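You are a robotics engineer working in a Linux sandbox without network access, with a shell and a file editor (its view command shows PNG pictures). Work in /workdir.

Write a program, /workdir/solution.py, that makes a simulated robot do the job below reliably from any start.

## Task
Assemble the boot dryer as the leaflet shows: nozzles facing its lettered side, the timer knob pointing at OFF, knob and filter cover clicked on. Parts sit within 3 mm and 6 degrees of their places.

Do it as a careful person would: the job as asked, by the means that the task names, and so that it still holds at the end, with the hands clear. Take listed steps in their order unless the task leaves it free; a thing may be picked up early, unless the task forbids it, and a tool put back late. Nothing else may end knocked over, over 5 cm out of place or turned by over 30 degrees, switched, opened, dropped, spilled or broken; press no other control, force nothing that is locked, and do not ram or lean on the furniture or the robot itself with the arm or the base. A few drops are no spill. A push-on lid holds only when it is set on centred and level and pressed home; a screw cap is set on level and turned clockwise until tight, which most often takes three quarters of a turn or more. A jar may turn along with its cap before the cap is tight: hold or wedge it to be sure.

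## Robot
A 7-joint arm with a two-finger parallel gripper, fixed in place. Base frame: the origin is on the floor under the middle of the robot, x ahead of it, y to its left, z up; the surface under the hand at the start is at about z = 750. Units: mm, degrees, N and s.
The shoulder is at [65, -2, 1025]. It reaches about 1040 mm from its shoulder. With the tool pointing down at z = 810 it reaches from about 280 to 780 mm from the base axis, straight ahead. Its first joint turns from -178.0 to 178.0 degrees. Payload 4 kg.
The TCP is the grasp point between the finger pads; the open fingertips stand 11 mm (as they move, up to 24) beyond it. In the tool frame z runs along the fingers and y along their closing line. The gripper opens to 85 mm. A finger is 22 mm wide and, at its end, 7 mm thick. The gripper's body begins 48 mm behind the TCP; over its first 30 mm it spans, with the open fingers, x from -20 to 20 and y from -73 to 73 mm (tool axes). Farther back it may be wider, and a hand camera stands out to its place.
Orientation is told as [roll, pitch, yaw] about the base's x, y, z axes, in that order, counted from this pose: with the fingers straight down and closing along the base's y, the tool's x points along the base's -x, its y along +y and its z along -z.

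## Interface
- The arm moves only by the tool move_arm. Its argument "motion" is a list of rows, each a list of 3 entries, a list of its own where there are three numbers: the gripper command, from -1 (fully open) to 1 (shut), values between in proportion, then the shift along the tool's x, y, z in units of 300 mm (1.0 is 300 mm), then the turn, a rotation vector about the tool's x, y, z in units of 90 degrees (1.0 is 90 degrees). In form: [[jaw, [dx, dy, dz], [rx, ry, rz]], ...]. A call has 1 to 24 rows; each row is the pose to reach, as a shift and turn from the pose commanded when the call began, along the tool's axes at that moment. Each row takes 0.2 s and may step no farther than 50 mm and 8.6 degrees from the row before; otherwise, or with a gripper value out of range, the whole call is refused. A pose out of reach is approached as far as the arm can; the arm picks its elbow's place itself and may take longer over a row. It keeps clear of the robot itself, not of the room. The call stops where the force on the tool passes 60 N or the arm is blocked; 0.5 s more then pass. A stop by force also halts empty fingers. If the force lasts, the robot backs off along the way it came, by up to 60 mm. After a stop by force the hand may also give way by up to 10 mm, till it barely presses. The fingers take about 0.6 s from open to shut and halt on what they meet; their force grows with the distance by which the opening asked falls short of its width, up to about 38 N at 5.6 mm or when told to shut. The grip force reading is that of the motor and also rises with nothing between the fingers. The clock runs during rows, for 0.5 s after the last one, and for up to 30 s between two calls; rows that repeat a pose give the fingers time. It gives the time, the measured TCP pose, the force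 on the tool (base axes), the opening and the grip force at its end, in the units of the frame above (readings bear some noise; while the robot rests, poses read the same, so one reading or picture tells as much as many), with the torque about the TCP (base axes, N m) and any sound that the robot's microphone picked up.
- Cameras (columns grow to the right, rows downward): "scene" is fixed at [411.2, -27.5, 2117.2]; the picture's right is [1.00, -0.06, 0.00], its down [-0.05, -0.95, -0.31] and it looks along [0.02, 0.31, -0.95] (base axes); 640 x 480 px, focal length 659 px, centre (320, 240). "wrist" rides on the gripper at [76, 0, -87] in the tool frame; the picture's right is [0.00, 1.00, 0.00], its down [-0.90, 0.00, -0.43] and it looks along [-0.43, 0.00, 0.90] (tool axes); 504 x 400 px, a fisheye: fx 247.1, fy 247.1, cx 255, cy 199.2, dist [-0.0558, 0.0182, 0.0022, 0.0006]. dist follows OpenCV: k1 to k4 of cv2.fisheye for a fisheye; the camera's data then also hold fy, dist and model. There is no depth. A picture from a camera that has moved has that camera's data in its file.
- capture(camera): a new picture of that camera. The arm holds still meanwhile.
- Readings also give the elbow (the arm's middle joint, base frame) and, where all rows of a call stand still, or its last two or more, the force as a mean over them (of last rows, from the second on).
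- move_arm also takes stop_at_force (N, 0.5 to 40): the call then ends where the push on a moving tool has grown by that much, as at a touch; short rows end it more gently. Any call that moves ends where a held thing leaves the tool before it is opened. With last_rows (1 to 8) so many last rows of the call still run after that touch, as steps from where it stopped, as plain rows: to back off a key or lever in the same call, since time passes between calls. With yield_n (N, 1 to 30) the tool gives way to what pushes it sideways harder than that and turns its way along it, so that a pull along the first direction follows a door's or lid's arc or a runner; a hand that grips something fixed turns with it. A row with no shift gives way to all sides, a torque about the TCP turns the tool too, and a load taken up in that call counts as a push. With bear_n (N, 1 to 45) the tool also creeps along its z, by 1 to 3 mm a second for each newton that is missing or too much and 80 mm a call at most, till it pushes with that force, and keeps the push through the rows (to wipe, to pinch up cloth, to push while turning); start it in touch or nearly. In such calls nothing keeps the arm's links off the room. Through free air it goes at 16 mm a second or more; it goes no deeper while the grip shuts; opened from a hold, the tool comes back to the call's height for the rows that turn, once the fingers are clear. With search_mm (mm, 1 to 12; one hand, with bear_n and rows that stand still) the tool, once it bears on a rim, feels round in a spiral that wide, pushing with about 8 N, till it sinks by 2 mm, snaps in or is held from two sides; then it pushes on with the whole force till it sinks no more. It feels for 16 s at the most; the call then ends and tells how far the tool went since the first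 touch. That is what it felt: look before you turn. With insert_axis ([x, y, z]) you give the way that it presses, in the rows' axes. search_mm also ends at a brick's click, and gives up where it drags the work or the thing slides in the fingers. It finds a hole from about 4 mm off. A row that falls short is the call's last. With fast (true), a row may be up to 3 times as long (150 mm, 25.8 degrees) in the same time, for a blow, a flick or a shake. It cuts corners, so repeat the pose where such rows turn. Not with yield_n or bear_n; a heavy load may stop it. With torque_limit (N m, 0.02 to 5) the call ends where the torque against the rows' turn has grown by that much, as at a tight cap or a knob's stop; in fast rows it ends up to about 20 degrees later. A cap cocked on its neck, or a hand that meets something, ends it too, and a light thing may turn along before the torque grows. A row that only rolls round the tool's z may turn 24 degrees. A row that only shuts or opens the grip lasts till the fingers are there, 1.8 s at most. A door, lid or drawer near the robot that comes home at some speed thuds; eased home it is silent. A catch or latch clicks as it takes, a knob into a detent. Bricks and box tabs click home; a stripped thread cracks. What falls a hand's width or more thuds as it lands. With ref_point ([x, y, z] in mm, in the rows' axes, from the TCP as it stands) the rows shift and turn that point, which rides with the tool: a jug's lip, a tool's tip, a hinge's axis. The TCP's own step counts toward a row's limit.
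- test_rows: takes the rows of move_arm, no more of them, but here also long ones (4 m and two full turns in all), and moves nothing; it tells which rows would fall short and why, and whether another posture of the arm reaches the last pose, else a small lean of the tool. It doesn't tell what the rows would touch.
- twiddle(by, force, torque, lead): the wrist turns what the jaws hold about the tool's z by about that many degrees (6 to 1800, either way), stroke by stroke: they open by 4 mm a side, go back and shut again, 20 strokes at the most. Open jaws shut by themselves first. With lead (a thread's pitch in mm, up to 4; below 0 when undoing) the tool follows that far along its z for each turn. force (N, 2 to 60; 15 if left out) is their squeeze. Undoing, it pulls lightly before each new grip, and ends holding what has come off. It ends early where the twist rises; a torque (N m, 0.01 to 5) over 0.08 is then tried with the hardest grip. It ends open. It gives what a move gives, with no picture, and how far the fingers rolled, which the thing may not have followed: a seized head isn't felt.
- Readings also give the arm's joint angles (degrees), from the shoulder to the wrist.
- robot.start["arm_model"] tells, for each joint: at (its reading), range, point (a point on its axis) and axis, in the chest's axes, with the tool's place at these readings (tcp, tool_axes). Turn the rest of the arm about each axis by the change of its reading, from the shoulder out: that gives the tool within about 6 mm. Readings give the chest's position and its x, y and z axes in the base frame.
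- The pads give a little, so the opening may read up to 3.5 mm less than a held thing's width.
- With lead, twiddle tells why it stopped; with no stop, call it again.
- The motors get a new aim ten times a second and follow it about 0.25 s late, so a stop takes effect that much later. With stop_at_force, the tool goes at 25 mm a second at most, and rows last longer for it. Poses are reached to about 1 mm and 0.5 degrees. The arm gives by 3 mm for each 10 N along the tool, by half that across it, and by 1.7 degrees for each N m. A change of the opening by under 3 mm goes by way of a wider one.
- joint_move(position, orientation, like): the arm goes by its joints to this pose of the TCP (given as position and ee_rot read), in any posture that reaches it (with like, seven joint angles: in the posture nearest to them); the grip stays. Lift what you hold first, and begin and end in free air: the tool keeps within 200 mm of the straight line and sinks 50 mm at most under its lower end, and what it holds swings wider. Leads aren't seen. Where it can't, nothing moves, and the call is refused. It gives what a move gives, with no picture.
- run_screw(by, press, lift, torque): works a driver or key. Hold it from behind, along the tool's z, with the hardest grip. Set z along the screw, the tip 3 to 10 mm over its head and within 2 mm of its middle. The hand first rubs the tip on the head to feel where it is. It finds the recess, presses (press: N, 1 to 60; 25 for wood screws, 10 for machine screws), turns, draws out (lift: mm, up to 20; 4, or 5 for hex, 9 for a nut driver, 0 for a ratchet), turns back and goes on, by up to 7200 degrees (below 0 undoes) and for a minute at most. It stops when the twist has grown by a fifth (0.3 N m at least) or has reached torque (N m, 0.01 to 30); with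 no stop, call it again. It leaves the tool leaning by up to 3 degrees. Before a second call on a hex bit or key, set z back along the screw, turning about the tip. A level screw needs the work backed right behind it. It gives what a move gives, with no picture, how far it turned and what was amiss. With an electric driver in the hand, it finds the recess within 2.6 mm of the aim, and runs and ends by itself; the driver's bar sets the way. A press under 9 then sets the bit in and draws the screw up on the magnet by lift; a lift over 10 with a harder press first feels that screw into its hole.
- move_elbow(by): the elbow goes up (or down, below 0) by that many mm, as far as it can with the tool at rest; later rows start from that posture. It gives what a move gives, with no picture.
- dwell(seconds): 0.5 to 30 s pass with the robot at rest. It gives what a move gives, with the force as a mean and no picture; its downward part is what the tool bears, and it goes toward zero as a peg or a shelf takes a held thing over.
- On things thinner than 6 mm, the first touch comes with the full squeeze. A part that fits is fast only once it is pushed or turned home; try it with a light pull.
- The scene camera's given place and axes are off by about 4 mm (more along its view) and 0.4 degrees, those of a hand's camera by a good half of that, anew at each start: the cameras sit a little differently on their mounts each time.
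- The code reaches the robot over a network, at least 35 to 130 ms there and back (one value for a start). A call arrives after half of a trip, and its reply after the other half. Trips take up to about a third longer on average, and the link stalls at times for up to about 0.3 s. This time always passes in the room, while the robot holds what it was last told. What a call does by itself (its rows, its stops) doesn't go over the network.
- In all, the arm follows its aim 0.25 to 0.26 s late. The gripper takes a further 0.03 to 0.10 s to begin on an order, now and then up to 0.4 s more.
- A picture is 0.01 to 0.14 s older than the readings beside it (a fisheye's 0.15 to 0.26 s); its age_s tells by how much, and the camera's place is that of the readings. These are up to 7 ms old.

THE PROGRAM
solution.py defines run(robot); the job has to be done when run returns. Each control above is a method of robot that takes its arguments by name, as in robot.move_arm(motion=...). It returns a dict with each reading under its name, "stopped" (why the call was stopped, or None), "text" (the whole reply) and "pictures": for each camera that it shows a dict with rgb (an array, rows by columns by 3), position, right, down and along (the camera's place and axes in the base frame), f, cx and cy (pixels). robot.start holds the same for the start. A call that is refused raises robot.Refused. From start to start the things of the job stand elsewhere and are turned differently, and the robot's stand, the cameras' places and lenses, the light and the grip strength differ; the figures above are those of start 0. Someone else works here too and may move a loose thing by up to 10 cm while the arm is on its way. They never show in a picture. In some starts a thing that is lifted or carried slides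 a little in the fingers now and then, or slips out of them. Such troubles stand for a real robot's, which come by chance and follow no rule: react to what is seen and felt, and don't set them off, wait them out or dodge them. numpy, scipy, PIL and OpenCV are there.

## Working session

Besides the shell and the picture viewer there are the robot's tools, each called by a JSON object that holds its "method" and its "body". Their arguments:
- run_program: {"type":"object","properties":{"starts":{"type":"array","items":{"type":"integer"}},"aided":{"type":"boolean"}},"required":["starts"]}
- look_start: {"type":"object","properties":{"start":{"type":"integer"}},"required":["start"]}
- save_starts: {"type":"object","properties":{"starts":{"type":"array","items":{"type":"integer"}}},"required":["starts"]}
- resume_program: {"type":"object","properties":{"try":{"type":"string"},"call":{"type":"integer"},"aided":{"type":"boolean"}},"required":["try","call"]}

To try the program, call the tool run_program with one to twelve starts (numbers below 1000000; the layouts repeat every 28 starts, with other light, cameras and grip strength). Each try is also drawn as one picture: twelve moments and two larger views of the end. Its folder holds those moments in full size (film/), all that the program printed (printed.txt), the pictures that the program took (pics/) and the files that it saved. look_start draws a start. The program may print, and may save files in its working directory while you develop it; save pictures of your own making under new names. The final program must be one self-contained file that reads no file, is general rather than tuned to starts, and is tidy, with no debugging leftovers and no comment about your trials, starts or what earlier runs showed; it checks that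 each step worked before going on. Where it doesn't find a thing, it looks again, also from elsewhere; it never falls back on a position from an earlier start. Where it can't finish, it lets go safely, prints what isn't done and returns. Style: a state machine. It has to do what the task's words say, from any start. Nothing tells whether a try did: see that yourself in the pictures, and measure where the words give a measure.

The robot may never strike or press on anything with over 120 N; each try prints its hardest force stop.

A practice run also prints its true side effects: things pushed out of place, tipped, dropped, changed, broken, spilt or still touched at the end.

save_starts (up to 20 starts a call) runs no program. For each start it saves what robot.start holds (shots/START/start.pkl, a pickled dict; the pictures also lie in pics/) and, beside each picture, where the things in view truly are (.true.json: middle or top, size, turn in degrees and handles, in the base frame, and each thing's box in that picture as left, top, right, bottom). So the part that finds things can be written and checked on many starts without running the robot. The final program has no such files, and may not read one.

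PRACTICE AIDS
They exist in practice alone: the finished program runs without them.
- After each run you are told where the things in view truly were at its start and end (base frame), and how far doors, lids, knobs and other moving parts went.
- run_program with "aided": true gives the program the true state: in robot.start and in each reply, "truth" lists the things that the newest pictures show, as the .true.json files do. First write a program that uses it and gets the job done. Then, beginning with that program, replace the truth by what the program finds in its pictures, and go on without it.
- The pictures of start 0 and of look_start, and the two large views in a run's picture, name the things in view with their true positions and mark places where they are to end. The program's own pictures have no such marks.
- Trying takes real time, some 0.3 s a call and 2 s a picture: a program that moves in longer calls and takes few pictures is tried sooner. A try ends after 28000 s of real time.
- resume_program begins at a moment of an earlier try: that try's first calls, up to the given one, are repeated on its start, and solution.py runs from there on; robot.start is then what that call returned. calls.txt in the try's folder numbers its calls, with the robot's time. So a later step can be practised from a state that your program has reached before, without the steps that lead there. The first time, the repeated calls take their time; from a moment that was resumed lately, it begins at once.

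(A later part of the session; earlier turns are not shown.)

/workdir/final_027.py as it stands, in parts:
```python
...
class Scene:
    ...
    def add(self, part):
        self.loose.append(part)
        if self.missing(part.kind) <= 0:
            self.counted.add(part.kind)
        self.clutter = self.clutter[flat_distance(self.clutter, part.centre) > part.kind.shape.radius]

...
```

View /workdir/v/a.png

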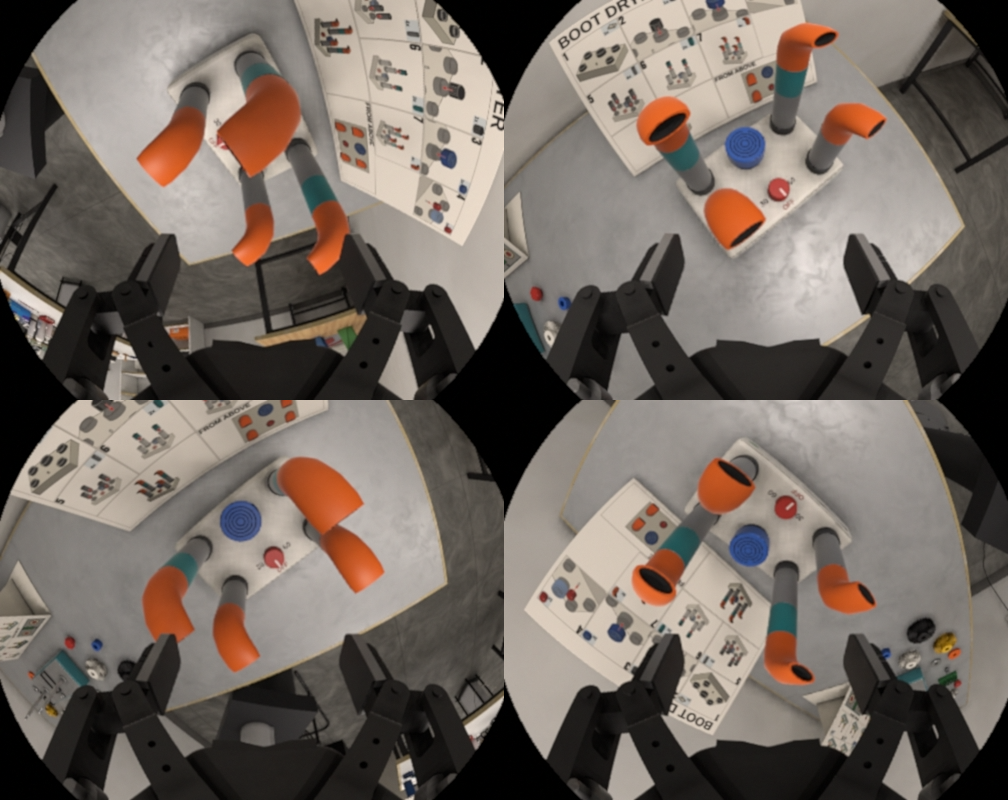

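{"method": "run_program", "body": {"starts": [58,59,60,61,62,63,64,65], "aided": false}}

```text
start 58: the program ran to its end; ended at 525 s after 267 calls; force stops 0; side effects: none; picture: runs/028_start58/film.png
truly, at the start (base frame, mm): boot dryer base middle [535.0, 266.0, 787.0], turned -129.0 degrees; grey air tube middle [384.0, 340.0, 798.0], turned 48.0 degrees; orange nozzle middle [216.0, 276.0, 792.0], turned 150.0 degrees; grey air tube middle [718.0, 184.0, 798.0], turned 96.0 degrees; orange nozzle middle [601.0, -3.0, 792.0], turned 34.0 degrees; grey air tube middle [209.0, 425.0, 798.0], turned -127.0 degrees; teal extension tube middle [292.0, 565.0, 783.0], turned -5.0 degrees; orange nozzle middle [365.0, 446.0, 792.0], turned -179.0 degrees; grey air tube middle [743.0, 93.0, 798.0], turned -15.0 degrees; teal extension tube middle [825.0, 164.0, 783.0], turned -91.0 degrees; orange nozzle middle [631.0, 112.0, 792.0], turned 137.0 degrees; black odour filter middle [367.0, 180.0, 767.0], turned -44.0 degrees; blue filter cover middle [497.0, 45.0, 762.0], turned 9.0 degrees; red timer knob middle [424.0, 106.0, 759.0], turned -62.0 degrees
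truly, at the end (base frame, mm): boot dryer base middle [535.0, 266.0, 787.0], turned -129.0 degrees; grey air tube middle [552.0, 355.0, 852.0], turned 10.0 degrees; orange nozzle middle [510.0, 183.0, 976.0], turned -129.0 degrees; grey air tube middle [618.0, 301.0, 852.0], turned 71.0 degrees; orange nozzle middle [611.0, 307.0, 976.0], turned -129.0 degrees; grey air tube middle [451.0, 231.0, 852.0], turned 164.0 degrees; teal extension tube middle [619.0, 301.0, 917.0], turned -58.0 degrees; orange nozzle middle [544.0, 361.0, 926.0], turned -129.0 degrees; grey air tube middle [517.0, 176.0, 852.0], turned -9.0 degrees; teal extension tube middle [518.0, 176.0, 917.0], turned -85.0 degrees; orange nozzle middle [444.0, 237.0, 926.0], turned -129.0 degrees; blue filter cover middle [563.0, 243.0, 828.0], turned 14.0 degrees; red timer knob middle [504.0, 291.0, 812.0], turned -129.0 degrees
Fitted: odour filter (1 of 13).
Fitted: filter cover (2 of 13).
Fitted: timer knob (3 of 13).
Fitted: air tube (4 of 13).
Fitted: air tube (5 of 13).
Fitted: air tube (6 of 13).
Fitted: air tube (7 of 13).
Fitted: extension tube (8 of 13).
Fitted: extension tube (9 of 13).
Fitted: nozzle (10 of 13).
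Fitted: nozzle (11 of 13).
Fitted: nozzle (12 of 13).
Fitted: nozzle (13 of 13).
The boot dryer is assembled.

start 59: the program ran to its end; ended at 591 s after 307 calls; force stops 0; side effects: none; picture: runs/028_start59/film.png
truly, at the start (base frame, mm): boot dryer base middle [287.0, 516.0, 787.0], turned -46.0 degrees; grey air tube middle [221.0, 782.0, 798.0], turned -65.0 degrees; orange nozzle middle [43.0, 592.0, 792.0], turned -164.0 degrees; grey air tube middle [502.0, 438.0, 798.0], turned -16.0 degrees; orange nozzle middle [423.0, 382.0, 792.0], turned 175.0 degrees; grey air tube middle [202.0, 660.0, 798.0], turned 151.0 degrees; teal extension tube middle [348.0, 649.0, 783.0], turned -96.0 degrees; orange nozzle middle [141.0, 692.0, 792.0], turned -32.0 degrees; grey air tube middle [546.0, 361.0, 798.0], turned 2.0 degrees; teal extension tube middle [35.0, 493.0, 783.0], turned -44.0 degrees; orange nozzle middle [363.0, 199.0, 792.0], turned -12.0 degrees; black odour filter middle [111.0, 555.0, 767.0], turned -45.0 degrees; blue filter cover middle [270.0, 333.0, 762.0], turned 139.0 degrees; red timer knob middle [135.0, 469.0, 759.0], turned 16.0 degrees
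truly, at the end (base frame, mm): boot dryer base middle [287.0, 516.0, 787.0], turned -46.0 degrees; grey air tube middle [311.0, 428.0, 852.0], turned -78.0 degrees; orange nozzle middle [194.0, 538.0, 926.0], turned -47.0 degrees; grey air tube middle [374.0, 488.0, 852.0], turned -32.0 degrees; orange nozzle middle [305.0, 421.0, 926.0], turned -46.0 degrees; grey air tube middle [262.0, 603.0, 852.0], turned 104.0 degrees; teal extension tube middle [263.0, 603.0, 917.0], turned -83.0 degrees; orange nozzle middle [255.0, 595.0, 976.0], turned -46.0 degrees; grey air tube middle [201.0, 544.0, 852.0], turned 45.0 degrees; teal extension tube middle [373.0, 487.0, 917.0], turned -31.0 degrees; orange nozzle middle [366.0, 480.0, 976.0], turned -46.0 degrees; blue filter cover middle [313.0, 541.0, 828.0], turned 153.0 degrees; red timer knob middle [258.0, 488.0, 812.0], turned -45.0 degrees
Fitted: odour filter (1 of 13).
Fitted: filter cover (2 of 13).
Fitted: timer knob (3 of 13).
Fitted: air tube (4 of 13).
Fitted: air tube (5 of 13).
Fitted: air tube (6 of 13).
The air tube is not fully home.
Fitted: air tube (7 of 13).
Fitted: extension tube (8 of 13).
Fitted: extension tube (9 of 13).
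Fitted: nozzle (10 of 13).
Fitted: nozzle (11 of 13).
Fitted: nozzle (12 of 13).
Fitted: nozzle (13 of 13).
The boot dryer is assembled.

start 60: the program ran to its end; ended at 710 s after 338 calls; force stops 0; side effects: none; picture: runs/028_start60/film.png
truly, at the start (base frame, mm): boot dryer base middle [454.0, 473.0, 787.0], turned -45.0 degrees; grey air tube middle [461.0, 646.0, 798.0], turned -45.0 degrees; orange nozzle middle [194.0, 452.0, 792.0], turned -14.0 degrees; grey air tube middle [365.0, 235.0, 798.0], turned -86.0 degrees; orange nozzle middle [475.0, 198.0, 792.0], turned 134.0 degrees; grey air tube middle [312.0, 713.0, 798.0], turned 87.0 degrees; teal extension tube middle [89.0, 535.0, 783.0], turned -59.0 degrees; orange nozzle middle [197.0, 587.0, 792.0], turned 54.0 degrees; grey air tube middle [683.0, 313.0, 798.0], turned -100.0 degrees; teal extension tube middle [310.0, 552.0, 783.0], turned -128.0 degrees; orange nozzle middle [569.0, 314.0, 792.0], turned -56.0 degrees; black odour filter middle [279.0, 392.0, 767.0], turned -48.0 degrees; blue filter cover middle [384.0, 354.0, 762.0], turned -169.0 degrees; red timer knob middle [326.0, 297.0, 759.0], turned 58.0 degrees
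truly, at the end (base frame, mm): boot dryer base middle [454.0, 473.0, 787.0], turned -45.0 degrees; grey air tube middle [427.0, 560.0, 852.0], turned -45.0 degrees; orange nozzle middle [359.0, 493.0, 926.0], turned -45.0 degrees; grey air tube middle [367.0, 499.0, 852.0], turned -72.0 degrees; orange nozzle middle [534.0, 440.0, 976.0], turned -45.0 degrees; grey air tube middle [480.0, 386.0, 852.0], turned 57.0 degrees; teal extension tube middle [428.0, 560.0, 917.0], turned -84.0 degrees; orange nozzle middle [421.0, 553.0, 976.0], turned -46.0 degrees; grey air tube middle [540.0, 447.0, 852.0], turned -101.0 degrees; teal extension tube middle [541.0, 447.0, 917.0], turned 52.0 degrees; orange nozzle middle [473.0, 379.0, 926.0], turned -45.0 degrees; blue filter cover middle [479.0, 498.0, 828.0], turned -169.0 degrees; red timer knob middle [425.0, 445.0, 812.0], turned -45.0 degrees
Fitted: odour filter (1 of 13).
The filter cover has slid in the fingers.
Fitted: filter cover (2 of 13).
The knob has turned in the fingers.
Fitted: timer knob (3 of 13).
Fitted: air tube (4 of 13).
The air tube slipped out of the fingers.
The air tube had to be set down on the way.
Fitted: air tube (5 of 13).
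Fitted: air tube (6 of 13).
Fitted: air tube (7 of 13).
Fitted: extension tube (8 of 13).
Fitted: extension tube (9 of 13).
Fitted: nozzle (10 of 13).
Fitted: nozzle (11 of 13).
Fitted: nozzle (12 of 13).
Fitted: nozzle (13 of 13).
The boot dryer is assembled.

start 61: the program ran to its end; ended at 663 s after 328 calls; force stops 0; side effects: none; picture: runs/028_start61/film.png
truly, at the start (base frame, mm): boot dryer base middle [432.0, 488.0, 787.0], turned -49.0 degrees; grey air tube middle [328.0, 634.0, 798.0], turned -63.0 degrees; orange nozzle middle [147.0, 414.0, 792.0], turned 21.0 degrees; grey air tube middle [598.0, 294.0, 798.0], turned -143.0 degrees; orange nozzle middle [473.0, 129.0, 792.0], turned 38.0 degrees; grey air tube middle [83.0, 536.0, 798.0], turned 114.0 degrees; teal extension tube middle [197.0, 346.0, 783.0], turned 56.0 degrees; orange nozzle middle [157.0, 578.0, 792.0], turned -165.0 degrees; grey air tube middle [545.0, 97.0, 798.0], turned -124.0 degrees; teal extension tube middle [499.0, 235.0, 783.0], turned -88.0 degrees; orange nozzle middle [602.0, 204.0, 792.0], turned 141.0 degrees; black odour filter middle [332.0, 343.0, 767.0], turned -32.0 degrees; blue filter cover middle [271.0, 293.0, 762.0], turned -21.0 degrees; red timer knob middle [350.0, 268.0, 759.0], turned -128.0 degrees
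truly, at the end (base frame, mm): boot dryer base middle [432.0, 488.0, 787.0], turned -49.0 degrees; grey air tube middle [413.0, 577.0, 852.0], turned -68.0 degrees; orange nozzle middle [339.0, 514.0, 926.0], turned -49.0 degrees; grey air tube middle [517.0, 456.0, 852.0], turned -148.0 degrees; orange nozzle middle [444.0, 393.0, 926.0], turned -49.0 degrees; grey air tube middle [347.0, 521.0, 852.0], turned 80.0 degrees; teal extension tube middle [414.0, 577.0, 917.0], turned 22.0 degrees; orange nozzle middle [406.0, 570.0, 976.0], turned -49.0 degrees; grey air tube middle [452.0, 399.0, 852.0], turned -98.0 degrees; teal extension tube middle [517.0, 456.0, 917.0], turned -78.0 degrees; orange nozzle middle [509.0, 449.0, 976.0], turned -49.0 degrees; blue filter cover middle [460.0, 512.0, 828.0], turned 20.0 degrees; red timer knob middle [402.0, 462.0, 812.0], turned -50.0 degrees
Fitted: odour filter (1 of 13).
Fitted: filter cover (2 of 13).
Fitted: timer knob (3 of 13).
Fitted: air tube (4 of 13).
Fitted: air tube (5 of 13).
Fitted: air tube (6 of 13).
Fitted: air tube (7 of 13).
Fitted: extension tube (8 of 13).
Fitted: extension tube (9 of 13).
The nozzle is not between the fingers.
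The nozzle had to be set down on the way.
Fitted: nozzle (10 of 13).
Fitted: nozzle (11 of 13).
Fitted: nozzle (12 of 13).
Fitted: nozzle (13 of 13).
The boot dryer is assembled.

start 62: the program ran to its end; ended at 730 s after 358 calls; force stops 0; side effects: none; picture: runs/028_start62/film.png
truly, at the start (base frame, mm): boot dryer base middle [365.0, 488.0, 787.0], turned -47.0 degrees; grey air tube middle [123.0, 766.0, 798.0], turned -31.0 degrees; orange nozzle middle [153.0, 475.0, 792.0], turned -81.0 degrees; grey air tube middle [594.0, 344.0, 798.0], turned 48.0 degrees; orange nozzle middle [418.0, 208.0, 792.0], turned 37.0 degrees; grey air tube middle [390.0, 638.0, 798.0], turned 90.0 degrees; teal extension tube middle [126.0, 665.0, 783.0], turned 83.0 degrees; orange nozzle middle [225.0, 677.0, 792.0], turned 97.0 degrees; grey air tube middle [552.0, 475.0, 798.0], turned -131.0 degrees; teal extension tube middle [451.0, 318.0, 783.0], turned -138.0 degrees; orange nozzle middle [532.0, 209.0, 792.0], turned 130.0 degrees; black odour filter middle [188.0, 573.0, 767.0], turned -68.0 degrees; blue filter cover middle [260.0, 319.0, 762.0], turned -179.0 degrees; red timer knob middle [242.0, 428.0, 759.0], turned -68.0 degrees
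truly, at the end (base frame, mm): boot dryer base middle [365.0, 488.0, 787.0], turned -47.0 degrees; grey air tube middle [388.0, 400.0, 852.0], turned -63.0 degrees; orange nozzle middle [335.0, 569.0, 976.0], turned -48.0 degrees; grey air tube middle [279.0, 517.0, 852.0], turned 90.0 degrees; orange nozzle middle [380.0, 393.0, 926.0], turned -48.0 degrees; grey air tube middle [342.0, 576.0, 852.0], turned 87.0 degrees; teal extension tube middle [342.0, 576.0, 917.0], turned 50.0 degrees; orange nozzle middle [272.0, 510.0, 926.0], turned -46.0 degrees; grey air tube middle [451.0, 459.0, 852.0], turned -132.0 degrees; teal extension tube middle [451.0, 459.0, 917.0], turned -169.0 degrees; orange nozzle middle [444.0, 452.0, 976.0], turned -47.0 degrees; blue filter cover middle [391.0, 513.0, 828.0], turned 165.0 degrees; red timer knob middle [335.0, 461.0, 812.0], turned -47.0 degrees
Fitted: odour filter (1 of 13).
Fitted: filter cover (2 of 13).
Fitted: timer knob (3 of 13).
Fitted: air tube (4 of 13).
Fitted: air tube (5 of 13).
Fitted: air tube (6 of 13).
Fitted: air tube (7 of 13).
Fitted: extension tube (8 of 13).
Fitted: extension tube (9 of 13).
The nozzle is no longer where it was.
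Things have moved.
The nozzle had to be set down on the way.
The nozzle had to be set down on the way.
Fitted: nozzle (10 of 13).
Fitted: nozzle (11 of 13).
Fitted: nozzle (12 of 13).
Fitted: nozzle (13 of 13).
The boot dryer is assembled.

start 63: the program ran to its end; ended at 638 s after 311 calls; force stops 0; side effects: none; picture: runs/028_start63/film.png
truly, at the start (base frame, mm): boot dryer base middle [401.0, 593.0, 787.0], turned -58.0 degrees; grey air tube middle [115.0, 602.0, 798.0], turned -83.0 degrees; orange nozzle middle [208.0, 549.0, 792.0], turned -29.0 degrees; grey air tube middle [600.0, 413.0, 798.0], turned -56.0 degrees; orange nozzle middle [492.0, 349.0, 792.0], turned 70.0 degrees; grey air tube middle [311.0, 412.0, 798.0], turned -21.0 degrees; teal extension tube middle [248.0, 679.0, 783.0], turned -146.0 degrees; orange nozzle middle [154.0, 672.0, 792.0], turned -62.0 degrees; grey air tube middle [523.0, 466.0, 798.0], turned -117.0 degrees; teal extension tube middle [702.0, 378.0, 783.0], turned -97.0 degrees; orange nozzle middle [516.0, 221.0, 792.0], turned -76.0 degrees; black odour filter middle [276.0, 498.0, 767.0], turned -14.0 degrees; blue filter cover middle [356.0, 322.0, 762.0], turned 125.0 degrees; red timer knob middle [357.0, 451.0, 759.0], turned 130.0 degrees
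truly, at the end (base frame, mm): boot dryer base middle [401.0, 593.0, 787.0], turned -58.0 degrees; grey air tube middle [322.0, 639.0, 852.0], turned -111.0 degrees; orange nozzle middle [313.0, 633.0, 926.0], turned -58.0 degrees; grey air tube middle [479.0, 549.0, 852.0], turned -54.0 degrees; orange nozzle middle [398.0, 498.0, 926.0], turned -58.0 degrees; grey air tube middle [407.0, 503.0, 852.0], turned -14.0 degrees; teal extension tube middle [395.0, 684.0, 917.0], turned -84.0 degrees; orange nozzle middle [387.0, 679.0, 976.0], turned -58.0 degrees; grey air tube middle [395.0, 684.0, 852.0], turned -100.0 degrees; teal extension tube middle [480.0, 549.0, 917.0], turned -64.0 degrees; orange nozzle middle [472.0, 544.0, 976.0], turned -58.0 degrees; blue filter cover middle [431.0, 612.0, 828.0], turned 127.0 degrees; red timer knob middle [367.0, 572.0, 812.0], turned -58.0 degrees
Fitted: odour filter (1 of 13).
Fitted: filter cover (2 of 13).
Fitted: timer knob (3 of 13).
Fitted: air tube (4 of 13).
Fitted: air tube (5 of 13).
The air tube slipped out of the fingers.
Fitted: air tube (6 of 13).
The air tube has slid in the fingers.
Fitted: air tube (7 of 13).
Fitted: extension tube (8 of 13).
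Fitted: extension tube (9 of 13).
Fitted: nozzle (10 of 13).
Fitted: nozzle (11 of 13).
Fitted: nozzle (12 of 13).
Fitted: nozzle (13 of 13).
The boot dryer is assembled.

start 64: the program ran to its end; ended at 1019 s after 430 calls; force stops 0; side effects: none; picture: runs/028_start64/film.png
truly, at the start (base frame, mm): boot dryer base middle [309.0, 533.0, 787.0], turned -48.0 degrees; grey air tube middle [102.0, 441.0, 798.0], turned 113.0 degrees; orange nozzle middle [55.0, 591.0, 792.0], turned 20.0 degrees; grey air tube middle [426.0, 582.0, 798.0], turned 48.0 degrees; orange nozzle middle [339.0, 295.0, 792.0], turned 128.0 degrees; grey air tube middle [150.0, 613.0, 798.0], turned 115.0 degrees; teal extension tube middle [51.0, 486.0, 783.0], turned 129.0 degrees; orange nozzle middle [132.0, 707.0, 792.0], turned -102.0 degrees; grey air tube middle [457.0, 365.0, 798.0], turned 176.0 degrees; teal extension tube middle [610.0, 409.0, 783.0], turned -29.0 degrees; orange nozzle middle [436.0, 254.0, 792.0], turned 160.0 degrees; black odour filter middle [181.0, 468.0, 767.0], turned -61.0 degrees; blue filter cover middle [231.0, 355.0, 762.0], turned -80.0 degrees; red timer knob middle [150.0, 391.0, 759.0], turned -141.0 degrees
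truly, at the end (base frame, mm): boot dryer base middle [309.0, 533.0, 787.0], turned -48.0 degrees; grey air tube middle [223.0, 562.0, 852.0], turned 81.0 degrees; orange nozzle middle [216.0, 555.0, 926.0], turned -47.0 degrees; grey air tube middle [395.0, 502.0, 852.0], turned 43.0 degrees; orange nozzle middle [324.0, 438.0, 926.0], turned -47.0 degrees; grey air tube middle [286.0, 621.0, 852.0], turned 63.0 degrees; teal extension tube middle [286.0, 621.0, 917.0], turned 156.0 degrees; orange nozzle middle [387.0, 497.0, 976.0], turned -50.0 degrees; grey air tube middle [332.0, 445.0, 852.0], turned -172.0 degrees; teal extension tube middle [395.0, 503.0, 917.0], turned -2.0 degrees; orange nozzle middle [279.0, 614.0, 976.0], turned -48.0 degrees; blue filter cover middle [335.0, 557.0, 828.0], turned -83.0 degrees; red timer knob middle [279.0, 506.0, 812.0], turned -48.0 degrees
Fitted: odour filter (1 of 13).
Fitted: filter cover (2 of 13).
The timer knob slipped out of the fingers.
Fitted: timer knob (3 of 13).
The air tube slipped out of the fingers.
The air tube lay where it could not be grasped.
The air tube had to be set down on the way.
The air tube is no longer where it was.
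Things have moved.
The air tube has shifted as the fingers closed.
Fitted: air tube (4 of 13).
The air tube has slid in the fingers.
Fitted: air tube (5 of 13).
Fitted: air tube (6 of 13).
Fitted: air tube (7 of 13).
Fitted: extension tube (8 of 13).
Fitted: extension tube (9 of 13).
Fitted: nozzle (10 of 13).
The nozzle has slid in the fingers.
Fitted: nozzle (11 of 13).
Fitted: nozzle (12 of 13).
Fitted: nozzle (13 of 13).
The boot dryer is assembled.

start 65: the program ran to its end; ended at 839 s after 377 calls; force stops 0; side effects: none; picture: runs/028_start65/film.png
truly, at the start (base frame, mm): boot dryer base middle [526.0, 292.0, 787.0], turned 150.0 degrees; grey air tube middle [387.0, 170.0, 798.0], turned -32.0 degrees; orange nozzle middle [266.0, 329.0, 792.0], turned -48.0 degrees; grey air tube middle [732.0, 144.0, 798.0], turned 92.0 degrees; orange nozzle middle [578.0, -22.0, 792.0], turned -169.0 degrees; grey air tube middle [305.0, 260.0, 798.0], turned 45.0 degrees; teal extension tube middle [360.0, 514.0, 783.0], turned -134.0 degrees; orange nozzle middle [221.0, 409.0, 792.0], turned -14.0 degrees; grey air tube middle [860.0, 184.0, 798.0], turned -6.0 degrees; teal extension tube middle [639.0, 62.0, 783.0], turned 114.0 degrees; orange nozzle middle [746.0, 48.0, 792.0], turned -77.0 degrees; black odour filter middle [329.0, 382.0, 767.0], turned -20.0 degrees; blue filter cover middle [501.0, 55.0, 762.0], turned -17.0 degrees; red timer knob middle [296.0, 178.0, 759.0], turned -68.0 degrees; leaflet middle [660.0, 511.0, 883.0], turned -55.0 degrees
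truly, at the end (base frame, mm): boot dryer base middle [526.0, 292.0, 787.0], turned 150.0 degrees; grey air tube middle [573.0, 214.0, 852.0], turned -32.0 degrees; orange nozzle middle [578.0, 223.0, 976.0], turned 150.0 degrees; grey air tube middle [617.0, 289.0, 852.0], turned -72.0 degrees; orange nozzle middle [622.0, 297.0, 926.0], turned 150.0 degrees; grey air tube middle [479.0, 369.0, 852.0], turned 15.0 degrees; teal extension tube middle [435.0, 296.0, 917.0], turned -149.0 degrees; orange nozzle middle [484.0, 378.0, 926.0], turned 149.0 degrees; grey air tube middle [435.0, 295.0, 852.0], turned 24.0 degrees; teal extension tube middle [573.0, 214.0, 917.0], turned 143.0 degrees; orange nozzle middle [441.0, 305.0, 976.0], turned 150.0 degrees; blue filter cover middle [508.0, 261.0, 828.0], turned 13.0 degrees; red timer knob middle [546.0, 326.0, 812.0], turned 150.0 degrees
The odour filter has slid in the fingers.
Fitted: odour filter (1 of 13).
Fitted: filter cover (2 of 13).
Fitted: timer knob (3 of 13).
The air tube slipped out of the fingers.
The air tube had to be set down on the way.
The air tube slipped out of the fingers.
Fitted: air tube (4 of 13).
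Fitted: air tube (5 of 13).
Fitted: air tube (6 of 13).
Fitted: air tube (7 of 13).
Fitted: extension tube (8 of 13).
Fitted: extension tube (9 of 13).
The nozzle has slid in the fingers.
Fitted: nozzle (10 of 13).
Fitted: nozzle (11 of 13).
The nozzle has shifted as the fingers closed.
The nozzle is turned by 3 degrees.
Fitted: nozzle (12 of 13).
Fitted: nozzle (13 of 13).
The boot dryer is assembled.
```

```bash
cd /workdir && cat > ends.txt <<'E'
50 B 361 478 -43 T 332 563 852 T 273 500 852 T 391 391 852 T 449 454 852 E 449 454 917 E 332 563 917 N 325 556 976 -43 N 442 446 976 -42 N 267 494 926 -43 N 384 384 926 -43 C 386 504 828 K 334 448 812 -43
51 B 320 592 -29 T 271 668 852 T 369 515 852 T 229 593 852 T 411 591 852 E 411 591 917 E 271 669 917 N 224 585 926 -29 N 364 506 926 -29 N 406 583 976 -29 N 266 660 976 -29 C 338 623 828 K 301 557 812 -29
52 B 452 415 37 T 491 497 852 T 362 401 852 T 542 428 852 T 414 332 852 E 362 401 917 E 491 497 917 N 497 489 976 37 N 421 324 926 38 N 368 393 976 37 N 548 421 926 37 C 431 443 828 K 476 382 812 36
53 B 414 490 -60 T 336 537 852 T 491 442 852 T 410 580 852 T 417 399 852 E 410 581 917 E 491 442 917 N 328 532 926 -59 N 408 393 926 -60 N 402 576 976 -60 N 482 438 976 -60 C 445 508 828 K 379 470 812 -61
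54 B 392 541 -47 T 479 512 852 T 306 569 852 T 417 453 852 T 369 629 852 E 479 513 917 E 369 629 917 N 299 562 926 -46 N 410 446 926 -47 N 472 506 976 -46 N 362 622 976 -46 C 419 565 828 K 363 513 812 -46
55 B 216 -560 -125 T 298 -520 852 T 135 -601 852 T 205 -651 852 E 205 -650 917 E 298 -520 917 N 220 -465 926 -125 N 126 -595 926 -125 N 289 -514 976 -126 N 197 -644 976 -125 C 246 -581 828 K 184 -537 812 -125
56 B 438 453 128 T 355 489 852 T 454 363 852 T 422 542 852 T 521 416 852 E 453 363 917 E 354 489 917 N 530 422 926 127 N 461 369 976 128 N 430 548 926 128 N 362 495 976 128 C 410 431 828 K 470 478 812 128
57 B 354 497 4 T 437 459 852 T 277 449 852 T 272 534 852 T 432 545 852 E 272 535 917 E 432 545 917 N 278 439 926 3 N 438 450 926 4 N 432 535 976 3 N 273 525 976 4 C 352 533 828 K 357 457 812 4
58 B 535 266 -129 T 552 355 852 T 618 301 852 T 451 231 852 T 517 176 852 E 619 301 917 E 518 176 917 N 510 183 976 -129 N 611 307 976 -129 N 544 361 926 -129 N 444 237 926 -129 C 563 243 828 K 504 291 812 -129
59 B 287 516 -46 T 311 428 852 T 374 488 852 T 262 603 852 T 201 544 852 E 263 603 917 E 373 487 917 N 194 538 926 -47 N 305 421 926 -46 N 255 595 976 -46 N 366 480 976 -46 C 313 541 828 K 258 488 812 -45
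60 B 454 473 -45 T 427 560 852 T 367 499 852 T 480 386 852 T 540 447 852 E 428 560 917 E 541 447 917 N 359 493 926 -45 N 534 440 976 -45 N 421 553 976 -46 N 473 379 926 -45 C 479 498 828 K 425 445 812 -45
61 B 432 488 -49 T 413 577 852 T 517 456 852 T 347 521 852 T 452 399 852 E 414 577 917 E 517 456 917 N 339 514 926 -49 N 444 393 926 -49 N 406 570 976 -49 N 509 449 976 -49 C 460 512 828 K 402 462 812 -50
62 B 365 488 -47 T 388 400 852 T 279 517 852 T 342 576 852 T 451 459 852 E 342 576 917 E 451 459 917 N 335 569 976 -48 N 380 393 926 -48 N 272 510 926 -46 N 444 452 976 -47 C 391 513 828 K 335 461 812 -47
63 B 401 593 -58 T 322 639 852 T 479 549 852 T 407 503 852 T 395 684 852 E 395 684 917 E 480 549 917 N 313 633 926 -58 N 398 498 926 -58 N 387 679 976 -58 N 472 544 976 -58 C 431 612 828 K 367 572 812 -58
64 B 309 533 -48 T 223 562 852 T 395 502 852 T 286 621 852 T 332 445 852 E 286 621 917 E 395 503 917 N 216 555 926 -47 N 324 438 926 -47 N 387 497 976 -50 N 279 614 976 -48 C 335 557 828 K 279 506 812 -48
65 B 526 292 150 T 573 214 852 T 617 289 852 T 479 369 852 T 435 295 852 E 435 296 917 E 573 214 917 N 578 223 976 150 N 622 297 926 150 N 484 378 926 149 N 441 305 976 150 C 508 261 828 K 546 326 812 150
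E
cat > measure.py <<'E'
import numpy as np,re
S=[(-80,-43),(80,-43),(-80,43),(80,43)]
P={'T':[(x,y,852) for x,y in S],'E':[(x,y,917) for x,y in S[2:]],'N':[(x,y-9.5,926 if y<0 else 976) for x,y in S],'C':[(0,36,828)],'K':[(0,-40,812)]}
for l in open('ends.txt'):
    n=l.split()[0]; it=[(k,list(map(float,v.split()))) for k,v in re.findall(r'([A-Z]) ([-\d ]+)',l)]
    bx,by,a=it[0][1]; c,s=np.cos(np.radians(a)),np.sin(np.radians(a)); D=A=0; used=set()
    for k,v in it[1:]:
        p=np.array([c*(v[0]-bx)+s*(v[1]-by),-s*(v[0]-bx)+c*(v[1]-by),v[2]]); d=np.linalg.norm(np.array(P[k])-p,axis=1); used.add((k,d.argmin())); D=max(D,d.min())
        if k in 'NK': A=max(A,abs((v[3]-a+180)%360-180))
    print(n,'seats',len(used),'worst %.1f mm %.0f deg'%(D,A))
E
python measure.py
```

```text
50 seats 12 worst 2.0 mm 1 deg
51 seats 12 worst 1.4 mm 0 deg
52 seats 12 worst 1.6 mm 1 deg
53 seats 12 worst 1.6 mm 1 deg
54 seats 12 worst 2.0 mm 1 deg
55 seats 11 worst 1.3 mm 1 deg
56 seats 12 worst 1.4 mm 1 deg
57 seats 12 worst 1.3 mm 1 deg
58 seats 12 worst 1.3 mm 0 deg
59 seats 12 worst 1.9 mm 1 deg
60 seats 12 worst 1.4 mm 1 deg
61 seats 12 worst 2.1 mm 1 deg
62 seats 12 worst 1.4 mm 1 deg
63 seats 12 worst 1.4 mm 0 deg
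64 seats 12 worst 2.4 mm 2 deg
65 seats 12 worst 2.3 mm 1 deg
```

{"method": "run_program", "body": {"starts": [66,67,68,69,70,71], "aided": false}}

```text
start 66: the program ran to its end; ended at 778 s after 374 calls; force stops 0; side effects: none; picture: runs/029_start66/film.png
truly, at the start (base frame, mm): boot dryer base middle [520.0, 508.0, 787.0], turned -51.0 degrees; grey air tube middle [232.0, 615.0, 798.0], turned 87.0 degrees; orange nozzle middle [223.0, 500.0, 792.0], turned 178.0 degrees; grey air tube middle [686.0, 418.0, 798.0], turned 113.0 degrees; orange nozzle middle [489.0, 256.0, 792.0], turned 32.0 degrees; grey air tube middle [388.0, 698.0, 798.0], turned 77.0 degrees; teal extension tube middle [302.0, 646.0, 783.0], turned 84.0 degrees; orange nozzle middle [261.0, 788.0, 792.0], turned 130.0 degrees; grey air tube middle [454.0, 352.0, 798.0], turned -33.0 degrees; teal extension tube middle [367.0, 442.0, 783.0], turned -65.0 degrees; orange nozzle middle [672.0, 308.0, 792.0], turned 139.0 degrees; black odour filter middle [292.0, 542.0, 767.0], turned -21.0 degrees; blue filter cover middle [387.0, 310.0, 762.0], turned 73.0 degrees; red timer knob middle [297.0, 375.0, 759.0], turned -58.0 degrees
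truly, at the end (base frame, mm): boot dryer base middle [520.0, 508.0, 787.0], turned -51.0 degrees; grey air tube middle [436.0, 543.0, 852.0], turned 68.0 degrees; orange nozzle middle [495.0, 591.0, 976.0], turned -51.0 degrees; grey air tube middle [604.0, 474.0, 852.0], turned 122.0 degrees; orange nozzle middle [429.0, 537.0, 926.0], turned -49.0 degrees; grey air tube middle [538.0, 419.0, 852.0], turned 56.0 degrees; teal extension tube middle [605.0, 474.0, 917.0], turned 49.0 degrees; orange nozzle middle [597.0, 468.0, 976.0], turned -52.0 degrees; grey air tube middle [502.0, 597.0, 852.0], turned -21.0 degrees; teal extension tube middle [503.0, 597.0, 917.0], turned -78.0 degrees; orange nozzle middle [530.0, 412.0, 926.0], turned -50.0 degrees; blue filter cover middle [548.0, 531.0, 828.0], turned 84.0 degrees; red timer knob middle [489.0, 482.0, 812.0], turned -50.0 degrees
The odour filter has slid in the fingers.
Fitted: odour filter (1 of 13).
Fitted: filter cover (2 of 13).
Fitted: timer knob (3 of 13).
The air tube has slid in the fingers.
Fitted: air tube (4 of 13).
Fitted: air tube (5 of 13).
Fitted: air tube (6 of 13).
Fitted: air tube (7 of 13).
The extension tube has slid in the fingers.
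Fitted: extension tube (8 of 13).
Fitted: extension tube (9 of 13).
The nozzle has shifted as the fingers closed.
Fitted: nozzle (10 of 13).
Fitted: nozzle (11 of 13).
The nozzle had to be set down on the way.
Fitted: nozzle (12 of 13).
The nozzle has shifted as the fingers closed.
The nozzle slipped out of the fingers.
The nozzle had to be set down on the way.
The nozzle has shifted as the fingers closed.
Fitted: nozzle (13 of 13).
The boot dryer is assembled.

start 67: the program ran to its end; ended at 547 s after 271 calls; force stops 0; side effects: none; picture: runs/029_start67/film.png
truly, at the start (base frame, mm): boot dryer base middle [372.0, 441.0, 787.0], turned -45.0 degrees; grey air tube middle [203.0, 695.0, 798.0], turned -94.0 degrees; orange nozzle middle [78.0, 490.0, 792.0], turned 59.0 degrees; grey air tube middle [546.0, 281.0, 798.0], turned -19.0 degrees; orange nozzle middle [396.0, 155.0, 792.0], turned -13.0 degrees; grey air tube middle [352.0, 658.0, 798.0], turned 82.0 degrees; teal extension tube middle [298.0, 706.0, 783.0], turned 158.0 degrees; orange nozzle middle [143.0, 576.0, 792.0], turned 16.0 degrees; grey air tube middle [422.0, 585.0, 798.0], turned -124.0 degrees; teal extension tube middle [655.0, 293.0, 783.0], turned 133.0 degrees; orange nozzle middle [527.0, 185.0, 792.0], turned 165.0 degrees; black odour filter middle [181.0, 402.0, 767.0], turned -81.0 degrees; blue filter cover middle [306.0, 283.0, 762.0], turned -46.0 degrees; red timer knob middle [259.0, 369.0, 759.0], turned 111.0 degrees
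truly, at the end (base frame, mm): boot dryer base middle [372.0, 441.0, 787.0], turned -45.0 degrees; grey air tube middle [398.0, 354.0, 852.0], turned -124.0 degrees; orange nozzle middle [339.0, 520.0, 976.0], turned -45.0 degrees; grey air tube middle [459.0, 414.0, 852.0], turned -4.0 degrees; orange nozzle middle [392.0, 347.0, 926.0], turned -45.0 degrees; grey air tube middle [284.0, 466.0, 852.0], turned 52.0 degrees; teal extension tube middle [345.0, 527.0, 917.0], turned 143.0 degrees; orange nozzle middle [277.0, 458.0, 926.0], turned -45.0 degrees; grey air tube middle [345.0, 527.0, 852.0], turned -124.0 degrees; teal extension tube middle [458.0, 415.0, 917.0], turned -151.0 degrees; orange nozzle middle [452.0, 408.0, 976.0], turned -44.0 degrees; blue filter cover middle [397.0, 466.0, 828.0], turned -31.0 degrees; red timer knob middle [343.0, 412.0, 812.0], turned -45.0 degrees
Fitted: odour filter (1 of 13).
Fitted: filter cover (2 of 13).
Fitted: timer knob (3 of 13).
Fitted: air tube (4 of 13).
Fitted: air tube (5 of 13).
Fitted: air tube (6 of 13).
Fitted: air tube (7 of 13).
Fitted: extension tube (8 of 13).
Fitted: extension tube (9 of 13).
Fitted: nozzle (10 of 13).
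Fitted: nozzle (11 of 13).
Fitted: nozzle (12 of 13).
Fitted: nozzle (13 of 13).
The boot dryer is assembled.

start 68: the program ran to its end; ended at 578 s after 299 calls; force stops 0; side effects: none; picture: runs/029_start68/film.png
truly, at the start (base frame, mm): boot dryer base middle [690.0, 148.0, 787.0], turned -94.0 degrees; grey air tube middle [474.0, 265.0, 798.0], turned 166.0 degrees; orange nozzle middle [559.0, 323.0, 792.0], turned -56.0 degrees; grey air tube middle [833.0, 131.0, 798.0], turned -174.0 degrees; orange nozzle middle [543.0, -45.0, 792.0], turned -138.0 degrees; grey air tube middle [762.0, 437.0, 798.0], turned -24.0 degrees; teal extension tube middle [595.0, 425.0, 783.0], turned 111.0 degrees; orange nozzle middle [676.0, 371.0, 792.0], turned -123.0 degrees; grey air tube middle [757.0, -162.0, 798.0], turned -148.0 degrees; teal extension tube middle [627.0, -78.0, 783.0], turned -65.0 degrees; orange nozzle middle [512.0, -194.0, 792.0], turned -123.0 degrees; black odour filter middle [538.0, 221.0, 767.0], turned -111.0 degrees; blue filter cover middle [550.0, 121.0, 762.0], turned 169.0 degrees; red timer knob middle [466.0, 124.0, 759.0], turned -122.0 degrees
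truly, at the end (base frame, mm): boot dryer base middle [690.0, 148.0, 787.0], turned -94.0 degrees; grey air tube middle [738.0, 224.0, 852.0], turned 147.0 degrees; orange nozzle middle [642.0, 231.0, 926.0], turned -94.0 degrees; grey air tube middle [652.0, 230.0, 852.0], turned -163.0 degrees; orange nozzle middle [632.0, 71.0, 926.0], turned -94.0 degrees; grey air tube middle [642.0, 70.0, 852.0], turned -42.0 degrees; teal extension tube middle [739.0, 225.0, 917.0], turned 18.0 degrees; orange nozzle middle [729.0, 225.0, 976.0], turned -93.0 degrees; grey air tube middle [728.0, 65.0, 852.0], turned -124.0 degrees; teal extension tube middle [729.0, 65.0, 917.0], turned -98.0 degrees; orange nozzle middle [719.0, 66.0, 976.0], turned -93.0 degrees; blue filter cover middle [726.0, 145.0, 828.0], turned 165.0 degrees; red timer knob middle [650.0, 150.0, 812.0], turned -94.0 degrees
Fitted: odour filter (1 of 13).
Fitted: filter cover (2 of 13).
Fitted: timer knob (3 of 13).
Fitted: air tube (4 of 13).
Fitted: air tube (5 of 13).
Fitted: air tube (6 of 13).
Fitted: air tube (7 of 13).
The extension tube is no longer where it was.
Things have moved.
Fitted: extension tube (8 of 13).
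Fitted: extension tube (9 of 13).
Fitted: nozzle (10 of 13).
Fitted: nozzle (11 of 13).
Fitted: nozzle (12 of 13).
Fitted: nozzle (13 of 13).
The boot dryer is assembled.

start 69: the program ran to its end; ended at 543 s after 280 calls; force stops 0; side effects: none; picture: runs/029_start69/film.png
truly, at the start (base frame, mm): boot dryer base middle [382.0, 481.0, 787.0], turned -45.0 degrees; grey air tube middle [231.0, 745.0, 798.0], turned 59.0 degrees; orange nozzle middle [58.0, 522.0, 792.0], turned 101.0 degrees; grey air tube middle [531.0, 363.0, 798.0], turned 92.0 degrees; orange nozzle middle [422.0, 185.0, 792.0], turned 152.0 degrees; grey air tube middle [272.0, 641.0, 798.0], turned -135.0 degrees; teal extension tube middle [362.0, 667.0, 783.0], turned -24.0 degrees; orange nozzle middle [113.0, 611.0, 792.0], turned 4.0 degrees; grey air tube middle [441.0, 299.0, 798.0], turned 112.0 degrees; teal extension tube middle [557.0, 485.0, 783.0], turned -33.0 degrees; orange nozzle middle [551.0, 236.0, 792.0], turned 69.0 degrees; black odour filter middle [224.0, 449.0, 767.0], turned -32.0 degrees; blue filter cover middle [338.0, 246.0, 762.0], turned -173.0 degrees; red timer knob middle [299.0, 399.0, 759.0], turned -70.0 degrees; black brush middle [3.0, 718.0, 766.0], turned -68.0 degrees
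truly, at the end (base frame, mm): boot dryer base middle [382.0, 481.0, 787.0], turned -45.0 degrees; grey air tube middle [408.0, 394.0, 852.0], turned 29.0 degrees; orange nozzle middle [349.0, 562.0, 976.0], turned -46.0 degrees; grey air tube middle [469.0, 455.0, 852.0], turned 91.0 degrees; orange nozzle middle [462.0, 448.0, 976.0], turned -45.0 degrees; grey air tube middle [355.0, 568.0, 852.0], turned -150.0 degrees; teal extension tube middle [469.0, 455.0, 917.0], turned 20.0 degrees; orange nozzle middle [288.0, 499.0, 926.0], turned -45.0 degrees; grey air tube middle [295.0, 507.0, 852.0], turned 127.0 degrees; teal extension tube middle [355.0, 568.0, 917.0], turned -18.0 degrees; orange nozzle middle [400.0, 387.0, 926.0], turned -46.0 degrees; blue filter cover middle [407.0, 506.0, 828.0], turned -112.0 degrees; red timer knob middle [353.0, 453.0, 812.0], turned -45.0 degrees
Fitted: odour filter (1 of 13).
Fitted: filter cover (2 of 13).
Fitted: timer knob (3 of 13).
Fitted: air tube (4 of 13).
Fitted: air tube (5 of 13).
Fitted: air tube (6 of 13).
Fitted: air tube (7 of 13).
Fitted: extension tube (8 of 13).
Fitted: extension tube (9 of 13).
Fitted: nozzle (10 of 13).
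Fitted: nozzle (11 of 13).
Fitted: nozzle (12 of 13).
Fitted: nozzle (13 of 13).
The boot dryer is assembled.

start 70: the program ran to its end; ended at 638 s after 319 calls; force stops 0; side effects: none; picture: runs/029_start70/film.png
truly, at the start (base frame, mm): boot dryer base middle [454.0, 561.0, 787.0], turned -42.0 degrees; grey air tube middle [343.0, 727.0, 798.0], turned 41.0 degrees; orange nozzle middle [247.0, 620.0, 792.0], turned -167.0 degrees; grey air tube middle [585.0, 431.0, 798.0], turned 49.0 degrees; orange nozzle middle [449.0, 302.0, 792.0], turned -136.0 degrees; grey air tube middle [374.0, 463.0, 798.0], turned 81.0 degrees; teal extension tube middle [148.0, 575.0, 783.0], turned 10.0 degrees; orange nozzle middle [270.0, 772.0, 792.0], turned 166.0 degrees; grey air tube middle [632.0, 385.0, 798.0], turned 11.0 degrees; teal extension tube middle [579.0, 316.0, 783.0], turned -94.0 degrees; orange nozzle middle [518.0, 368.0, 792.0], turned -153.0 degrees; black odour filter middle [224.0, 538.0, 767.0], turned -28.0 degrees; blue filter cover middle [362.0, 340.0, 762.0], turned 3.0 degrees; red timer knob middle [248.0, 470.0, 759.0], turned -130.0 degrees
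truly, at the end (base frame, mm): boot dryer base middle [454.0, 561.0, 787.0], turned -42.0 degrees; grey air tube middle [486.0, 476.0, 852.0], turned 45.0 degrees; orange nozzle middle [360.0, 574.0, 926.0], turned -41.0 degrees; grey air tube middle [543.0, 540.0, 852.0], turned 112.0 degrees; orange nozzle middle [480.0, 468.0, 926.0], turned -41.0 degrees; grey air tube middle [423.0, 647.0, 852.0], turned 83.0 degrees; teal extension tube middle [424.0, 647.0, 917.0], turned -2.0 degrees; orange nozzle middle [537.0, 534.0, 976.0], turned -42.0 degrees; grey air tube middle [366.0, 582.0, 852.0], turned 46.0 degrees; teal extension tube middle [544.0, 541.0, 917.0], turned -45.0 degrees; orange nozzle middle [417.0, 639.0, 976.0], turned -42.0 degrees; blue filter cover middle [478.0, 588.0, 828.0], turned 21.0 degrees; red timer knob middle [428.0, 531.0, 812.0], turned -42.0 degrees
Fitted: odour filter (1 of 13).
Fitted: filter cover (2 of 13).
Fitted: timer knob (3 of 13).
Fitted: air tube (4 of 13).
Fitted: air tube (5 of 13).
Fitted: air tube (6 of 13).
Fitted: air tube (7 of 13).
Fitted: extension tube (8 of 13).
Fitted: extension tube (9 of 13).
Fitted: nozzle (10 of 13).
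Fitted: nozzle (11 of 13).
The nozzle had to be set down on the way.
Fitted: nozzle (12 of 13).
The nozzle had to be set down on the way.
Fitted: nozzle (13 of 13).
The boot dryer is assembled.

start 71: the program ran to its end; ended at 529 s after 265 calls; force stops 0; side effects: none; picture: runs/029_start71/film.png
truly, at the start (base frame, mm): boot dryer base middle [563.0, 218.0, 787.0], turned -50.0 degrees; grey air tube middle [521.0, 400.0, 798.0], turned 46.0 degrees; orange nozzle middle [339.0, 101.0, 792.0], turned 88.0 degrees; grey air tube middle [617.0, -141.0, 798.0], turned -84.0 degrees; orange nozzle middle [645.0, 29.0, 792.0], turned -82.0 degrees; grey air tube middle [300.0, 355.0, 798.0], turned 126.0 degrees; teal extension tube middle [469.0, 455.0, 783.0], turned 79.0 degrees; orange nozzle middle [432.0, 390.0, 792.0], turned -153.0 degrees; grey air tube middle [760.0, -28.0, 798.0], turned 179.0 degrees; teal extension tube middle [722.0, 136.0, 783.0], turned 91.0 degrees; orange nozzle middle [700.0, -108.0, 792.0], turned -180.0 degrees; black odour filter middle [394.0, 166.0, 767.0], turned -53.0 degrees; blue filter cover middle [491.0, 94.0, 762.0], turned -23.0 degrees; red timer knob middle [487.0, -30.0, 759.0], turned 176.0 degrees
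truly, at the end (base frame, mm): boot dryer base middle [563.0, 218.0, 787.0], turned -50.0 degrees; grey air tube middle [647.0, 184.0, 852.0], turned -4.0 degrees; orange nozzle middle [538.0, 301.0, 976.0], turned -51.0 degrees; grey air tube middle [580.0, 129.0, 852.0], turned -59.0 degrees; orange nozzle middle [573.0, 122.0, 926.0], turned -51.0 degrees; grey air tube middle [545.0, 307.0, 852.0], turned 107.0 degrees; teal extension tube middle [546.0, 307.0, 917.0], turned 74.0 degrees; orange nozzle middle [471.0, 247.0, 926.0], turned -50.0 degrees; grey air tube middle [479.0, 253.0, 852.0], turned -157.0 degrees; teal extension tube middle [647.0, 184.0, 917.0], turned 10.0 degrees; orange nozzle middle [640.0, 178.0, 976.0], turned -51.0 degrees; blue filter cover middle [591.0, 241.0, 828.0], turned -29.0 degrees; red timer knob middle [532.0, 193.0, 812.0], turned -50.0 degrees
Fitted: odour filter (1 of 13).
Fitted: filter cover (2 of 13).
Fitted: timer knob (3 of 13).
Fitted: air tube (4 of 13).
Fitted: air tube (5 of 13).
Fitted: air tube (6 of 13).
Fitted: air tube (7 of 13).
Fitted: extension tube (8 of 13).
Fitted: extension tube (9 of 13).
Fitted: nozzle (10 of 13).
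Fitted: nozzle (11 of 13).
Fitted: nozzle (12 of 13).
Fitted: nozzle (13 of 13).
The boot dryer is assembled.
```

```bash
cd /workdir && cmp solution.py final_027.py && echo same && cat >> ends.txt <<'E'
66 B 520 508 -51 T 436 543 852 T 604 474 852 T 538 419 852 T 502 597 852 E 605 474 917 E 503 597 917 N 495 591 976 -51 N 429 537 926 -49 N 597 468 976 -52 N 530 412 926 -50 C 548 531 828 K 489 482 812 -50
67 B 372 441 -45 T 398 354 852 T 459 414 852 T 284 466 852 T 345 527 852 E 345 527 917 E 458 415 917 N 339 520 976 -45 N 392 347 926 -45 N 277 458 926 -45 N 452 408 976 -44 C 397 466 828 K 343 412 812 -45
68 B 690 148 -94 T 738 224 852 T 652 230 852 T 642 70 852 T 728 65 852 E 739 225 917 E 729 65 917 N 642 231 926 -94 N 632 71 926 -94 N 729 225 976 -93 N 719 66 976 -93 C 726 145 828 K 650 150 812 -94
69 B 382 481 -45 T 408 394 852 T 469 455 852 T 355 568 852 T 295 507 852 E 469 455 917 E 355 568 917 N 349 562 976 -46 N 462 448 976 -45 N 288 499 926 -45 N 400 387 926 -46 C 407 506 828 K 353 453 812 -45
70 B 454 561 -42 T 486 476 852 T 543 540 852 T 423 647 852 T 366 582 852 E 424 647 917 E 544 541 917 N 360 574 926 -41 N 480 468 926 -41 N 537 534 976 -42 N 417 639 976 -42 C 478 588 828 K 428 531 812 -42
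71 B 563 218 -50 T 647 184 852 T 580 129 852 T 545 307 852 T 479 253 852 E 546 307 917 E 647 184 917 N 538 301 976 -51 N 573 122 926 -51 N 471 247 926 -50 N 640 178 976 -51 C 591 241 828 K 532 193 812 -50
E
python measure.py | tail -6
```

```text
same
66 seats 12 worst 1.7 mm 2 deg
67 seats 12 worst 2.8 mm 1 deg
68 seats 12 worst 1.7 mm 1 deg
69 seats 12 worst 1.5 mm 1 deg
70 seats 12 worst 2.4 mm 1 deg
71 seats 12 worst 1.5 mm 1 deg
```

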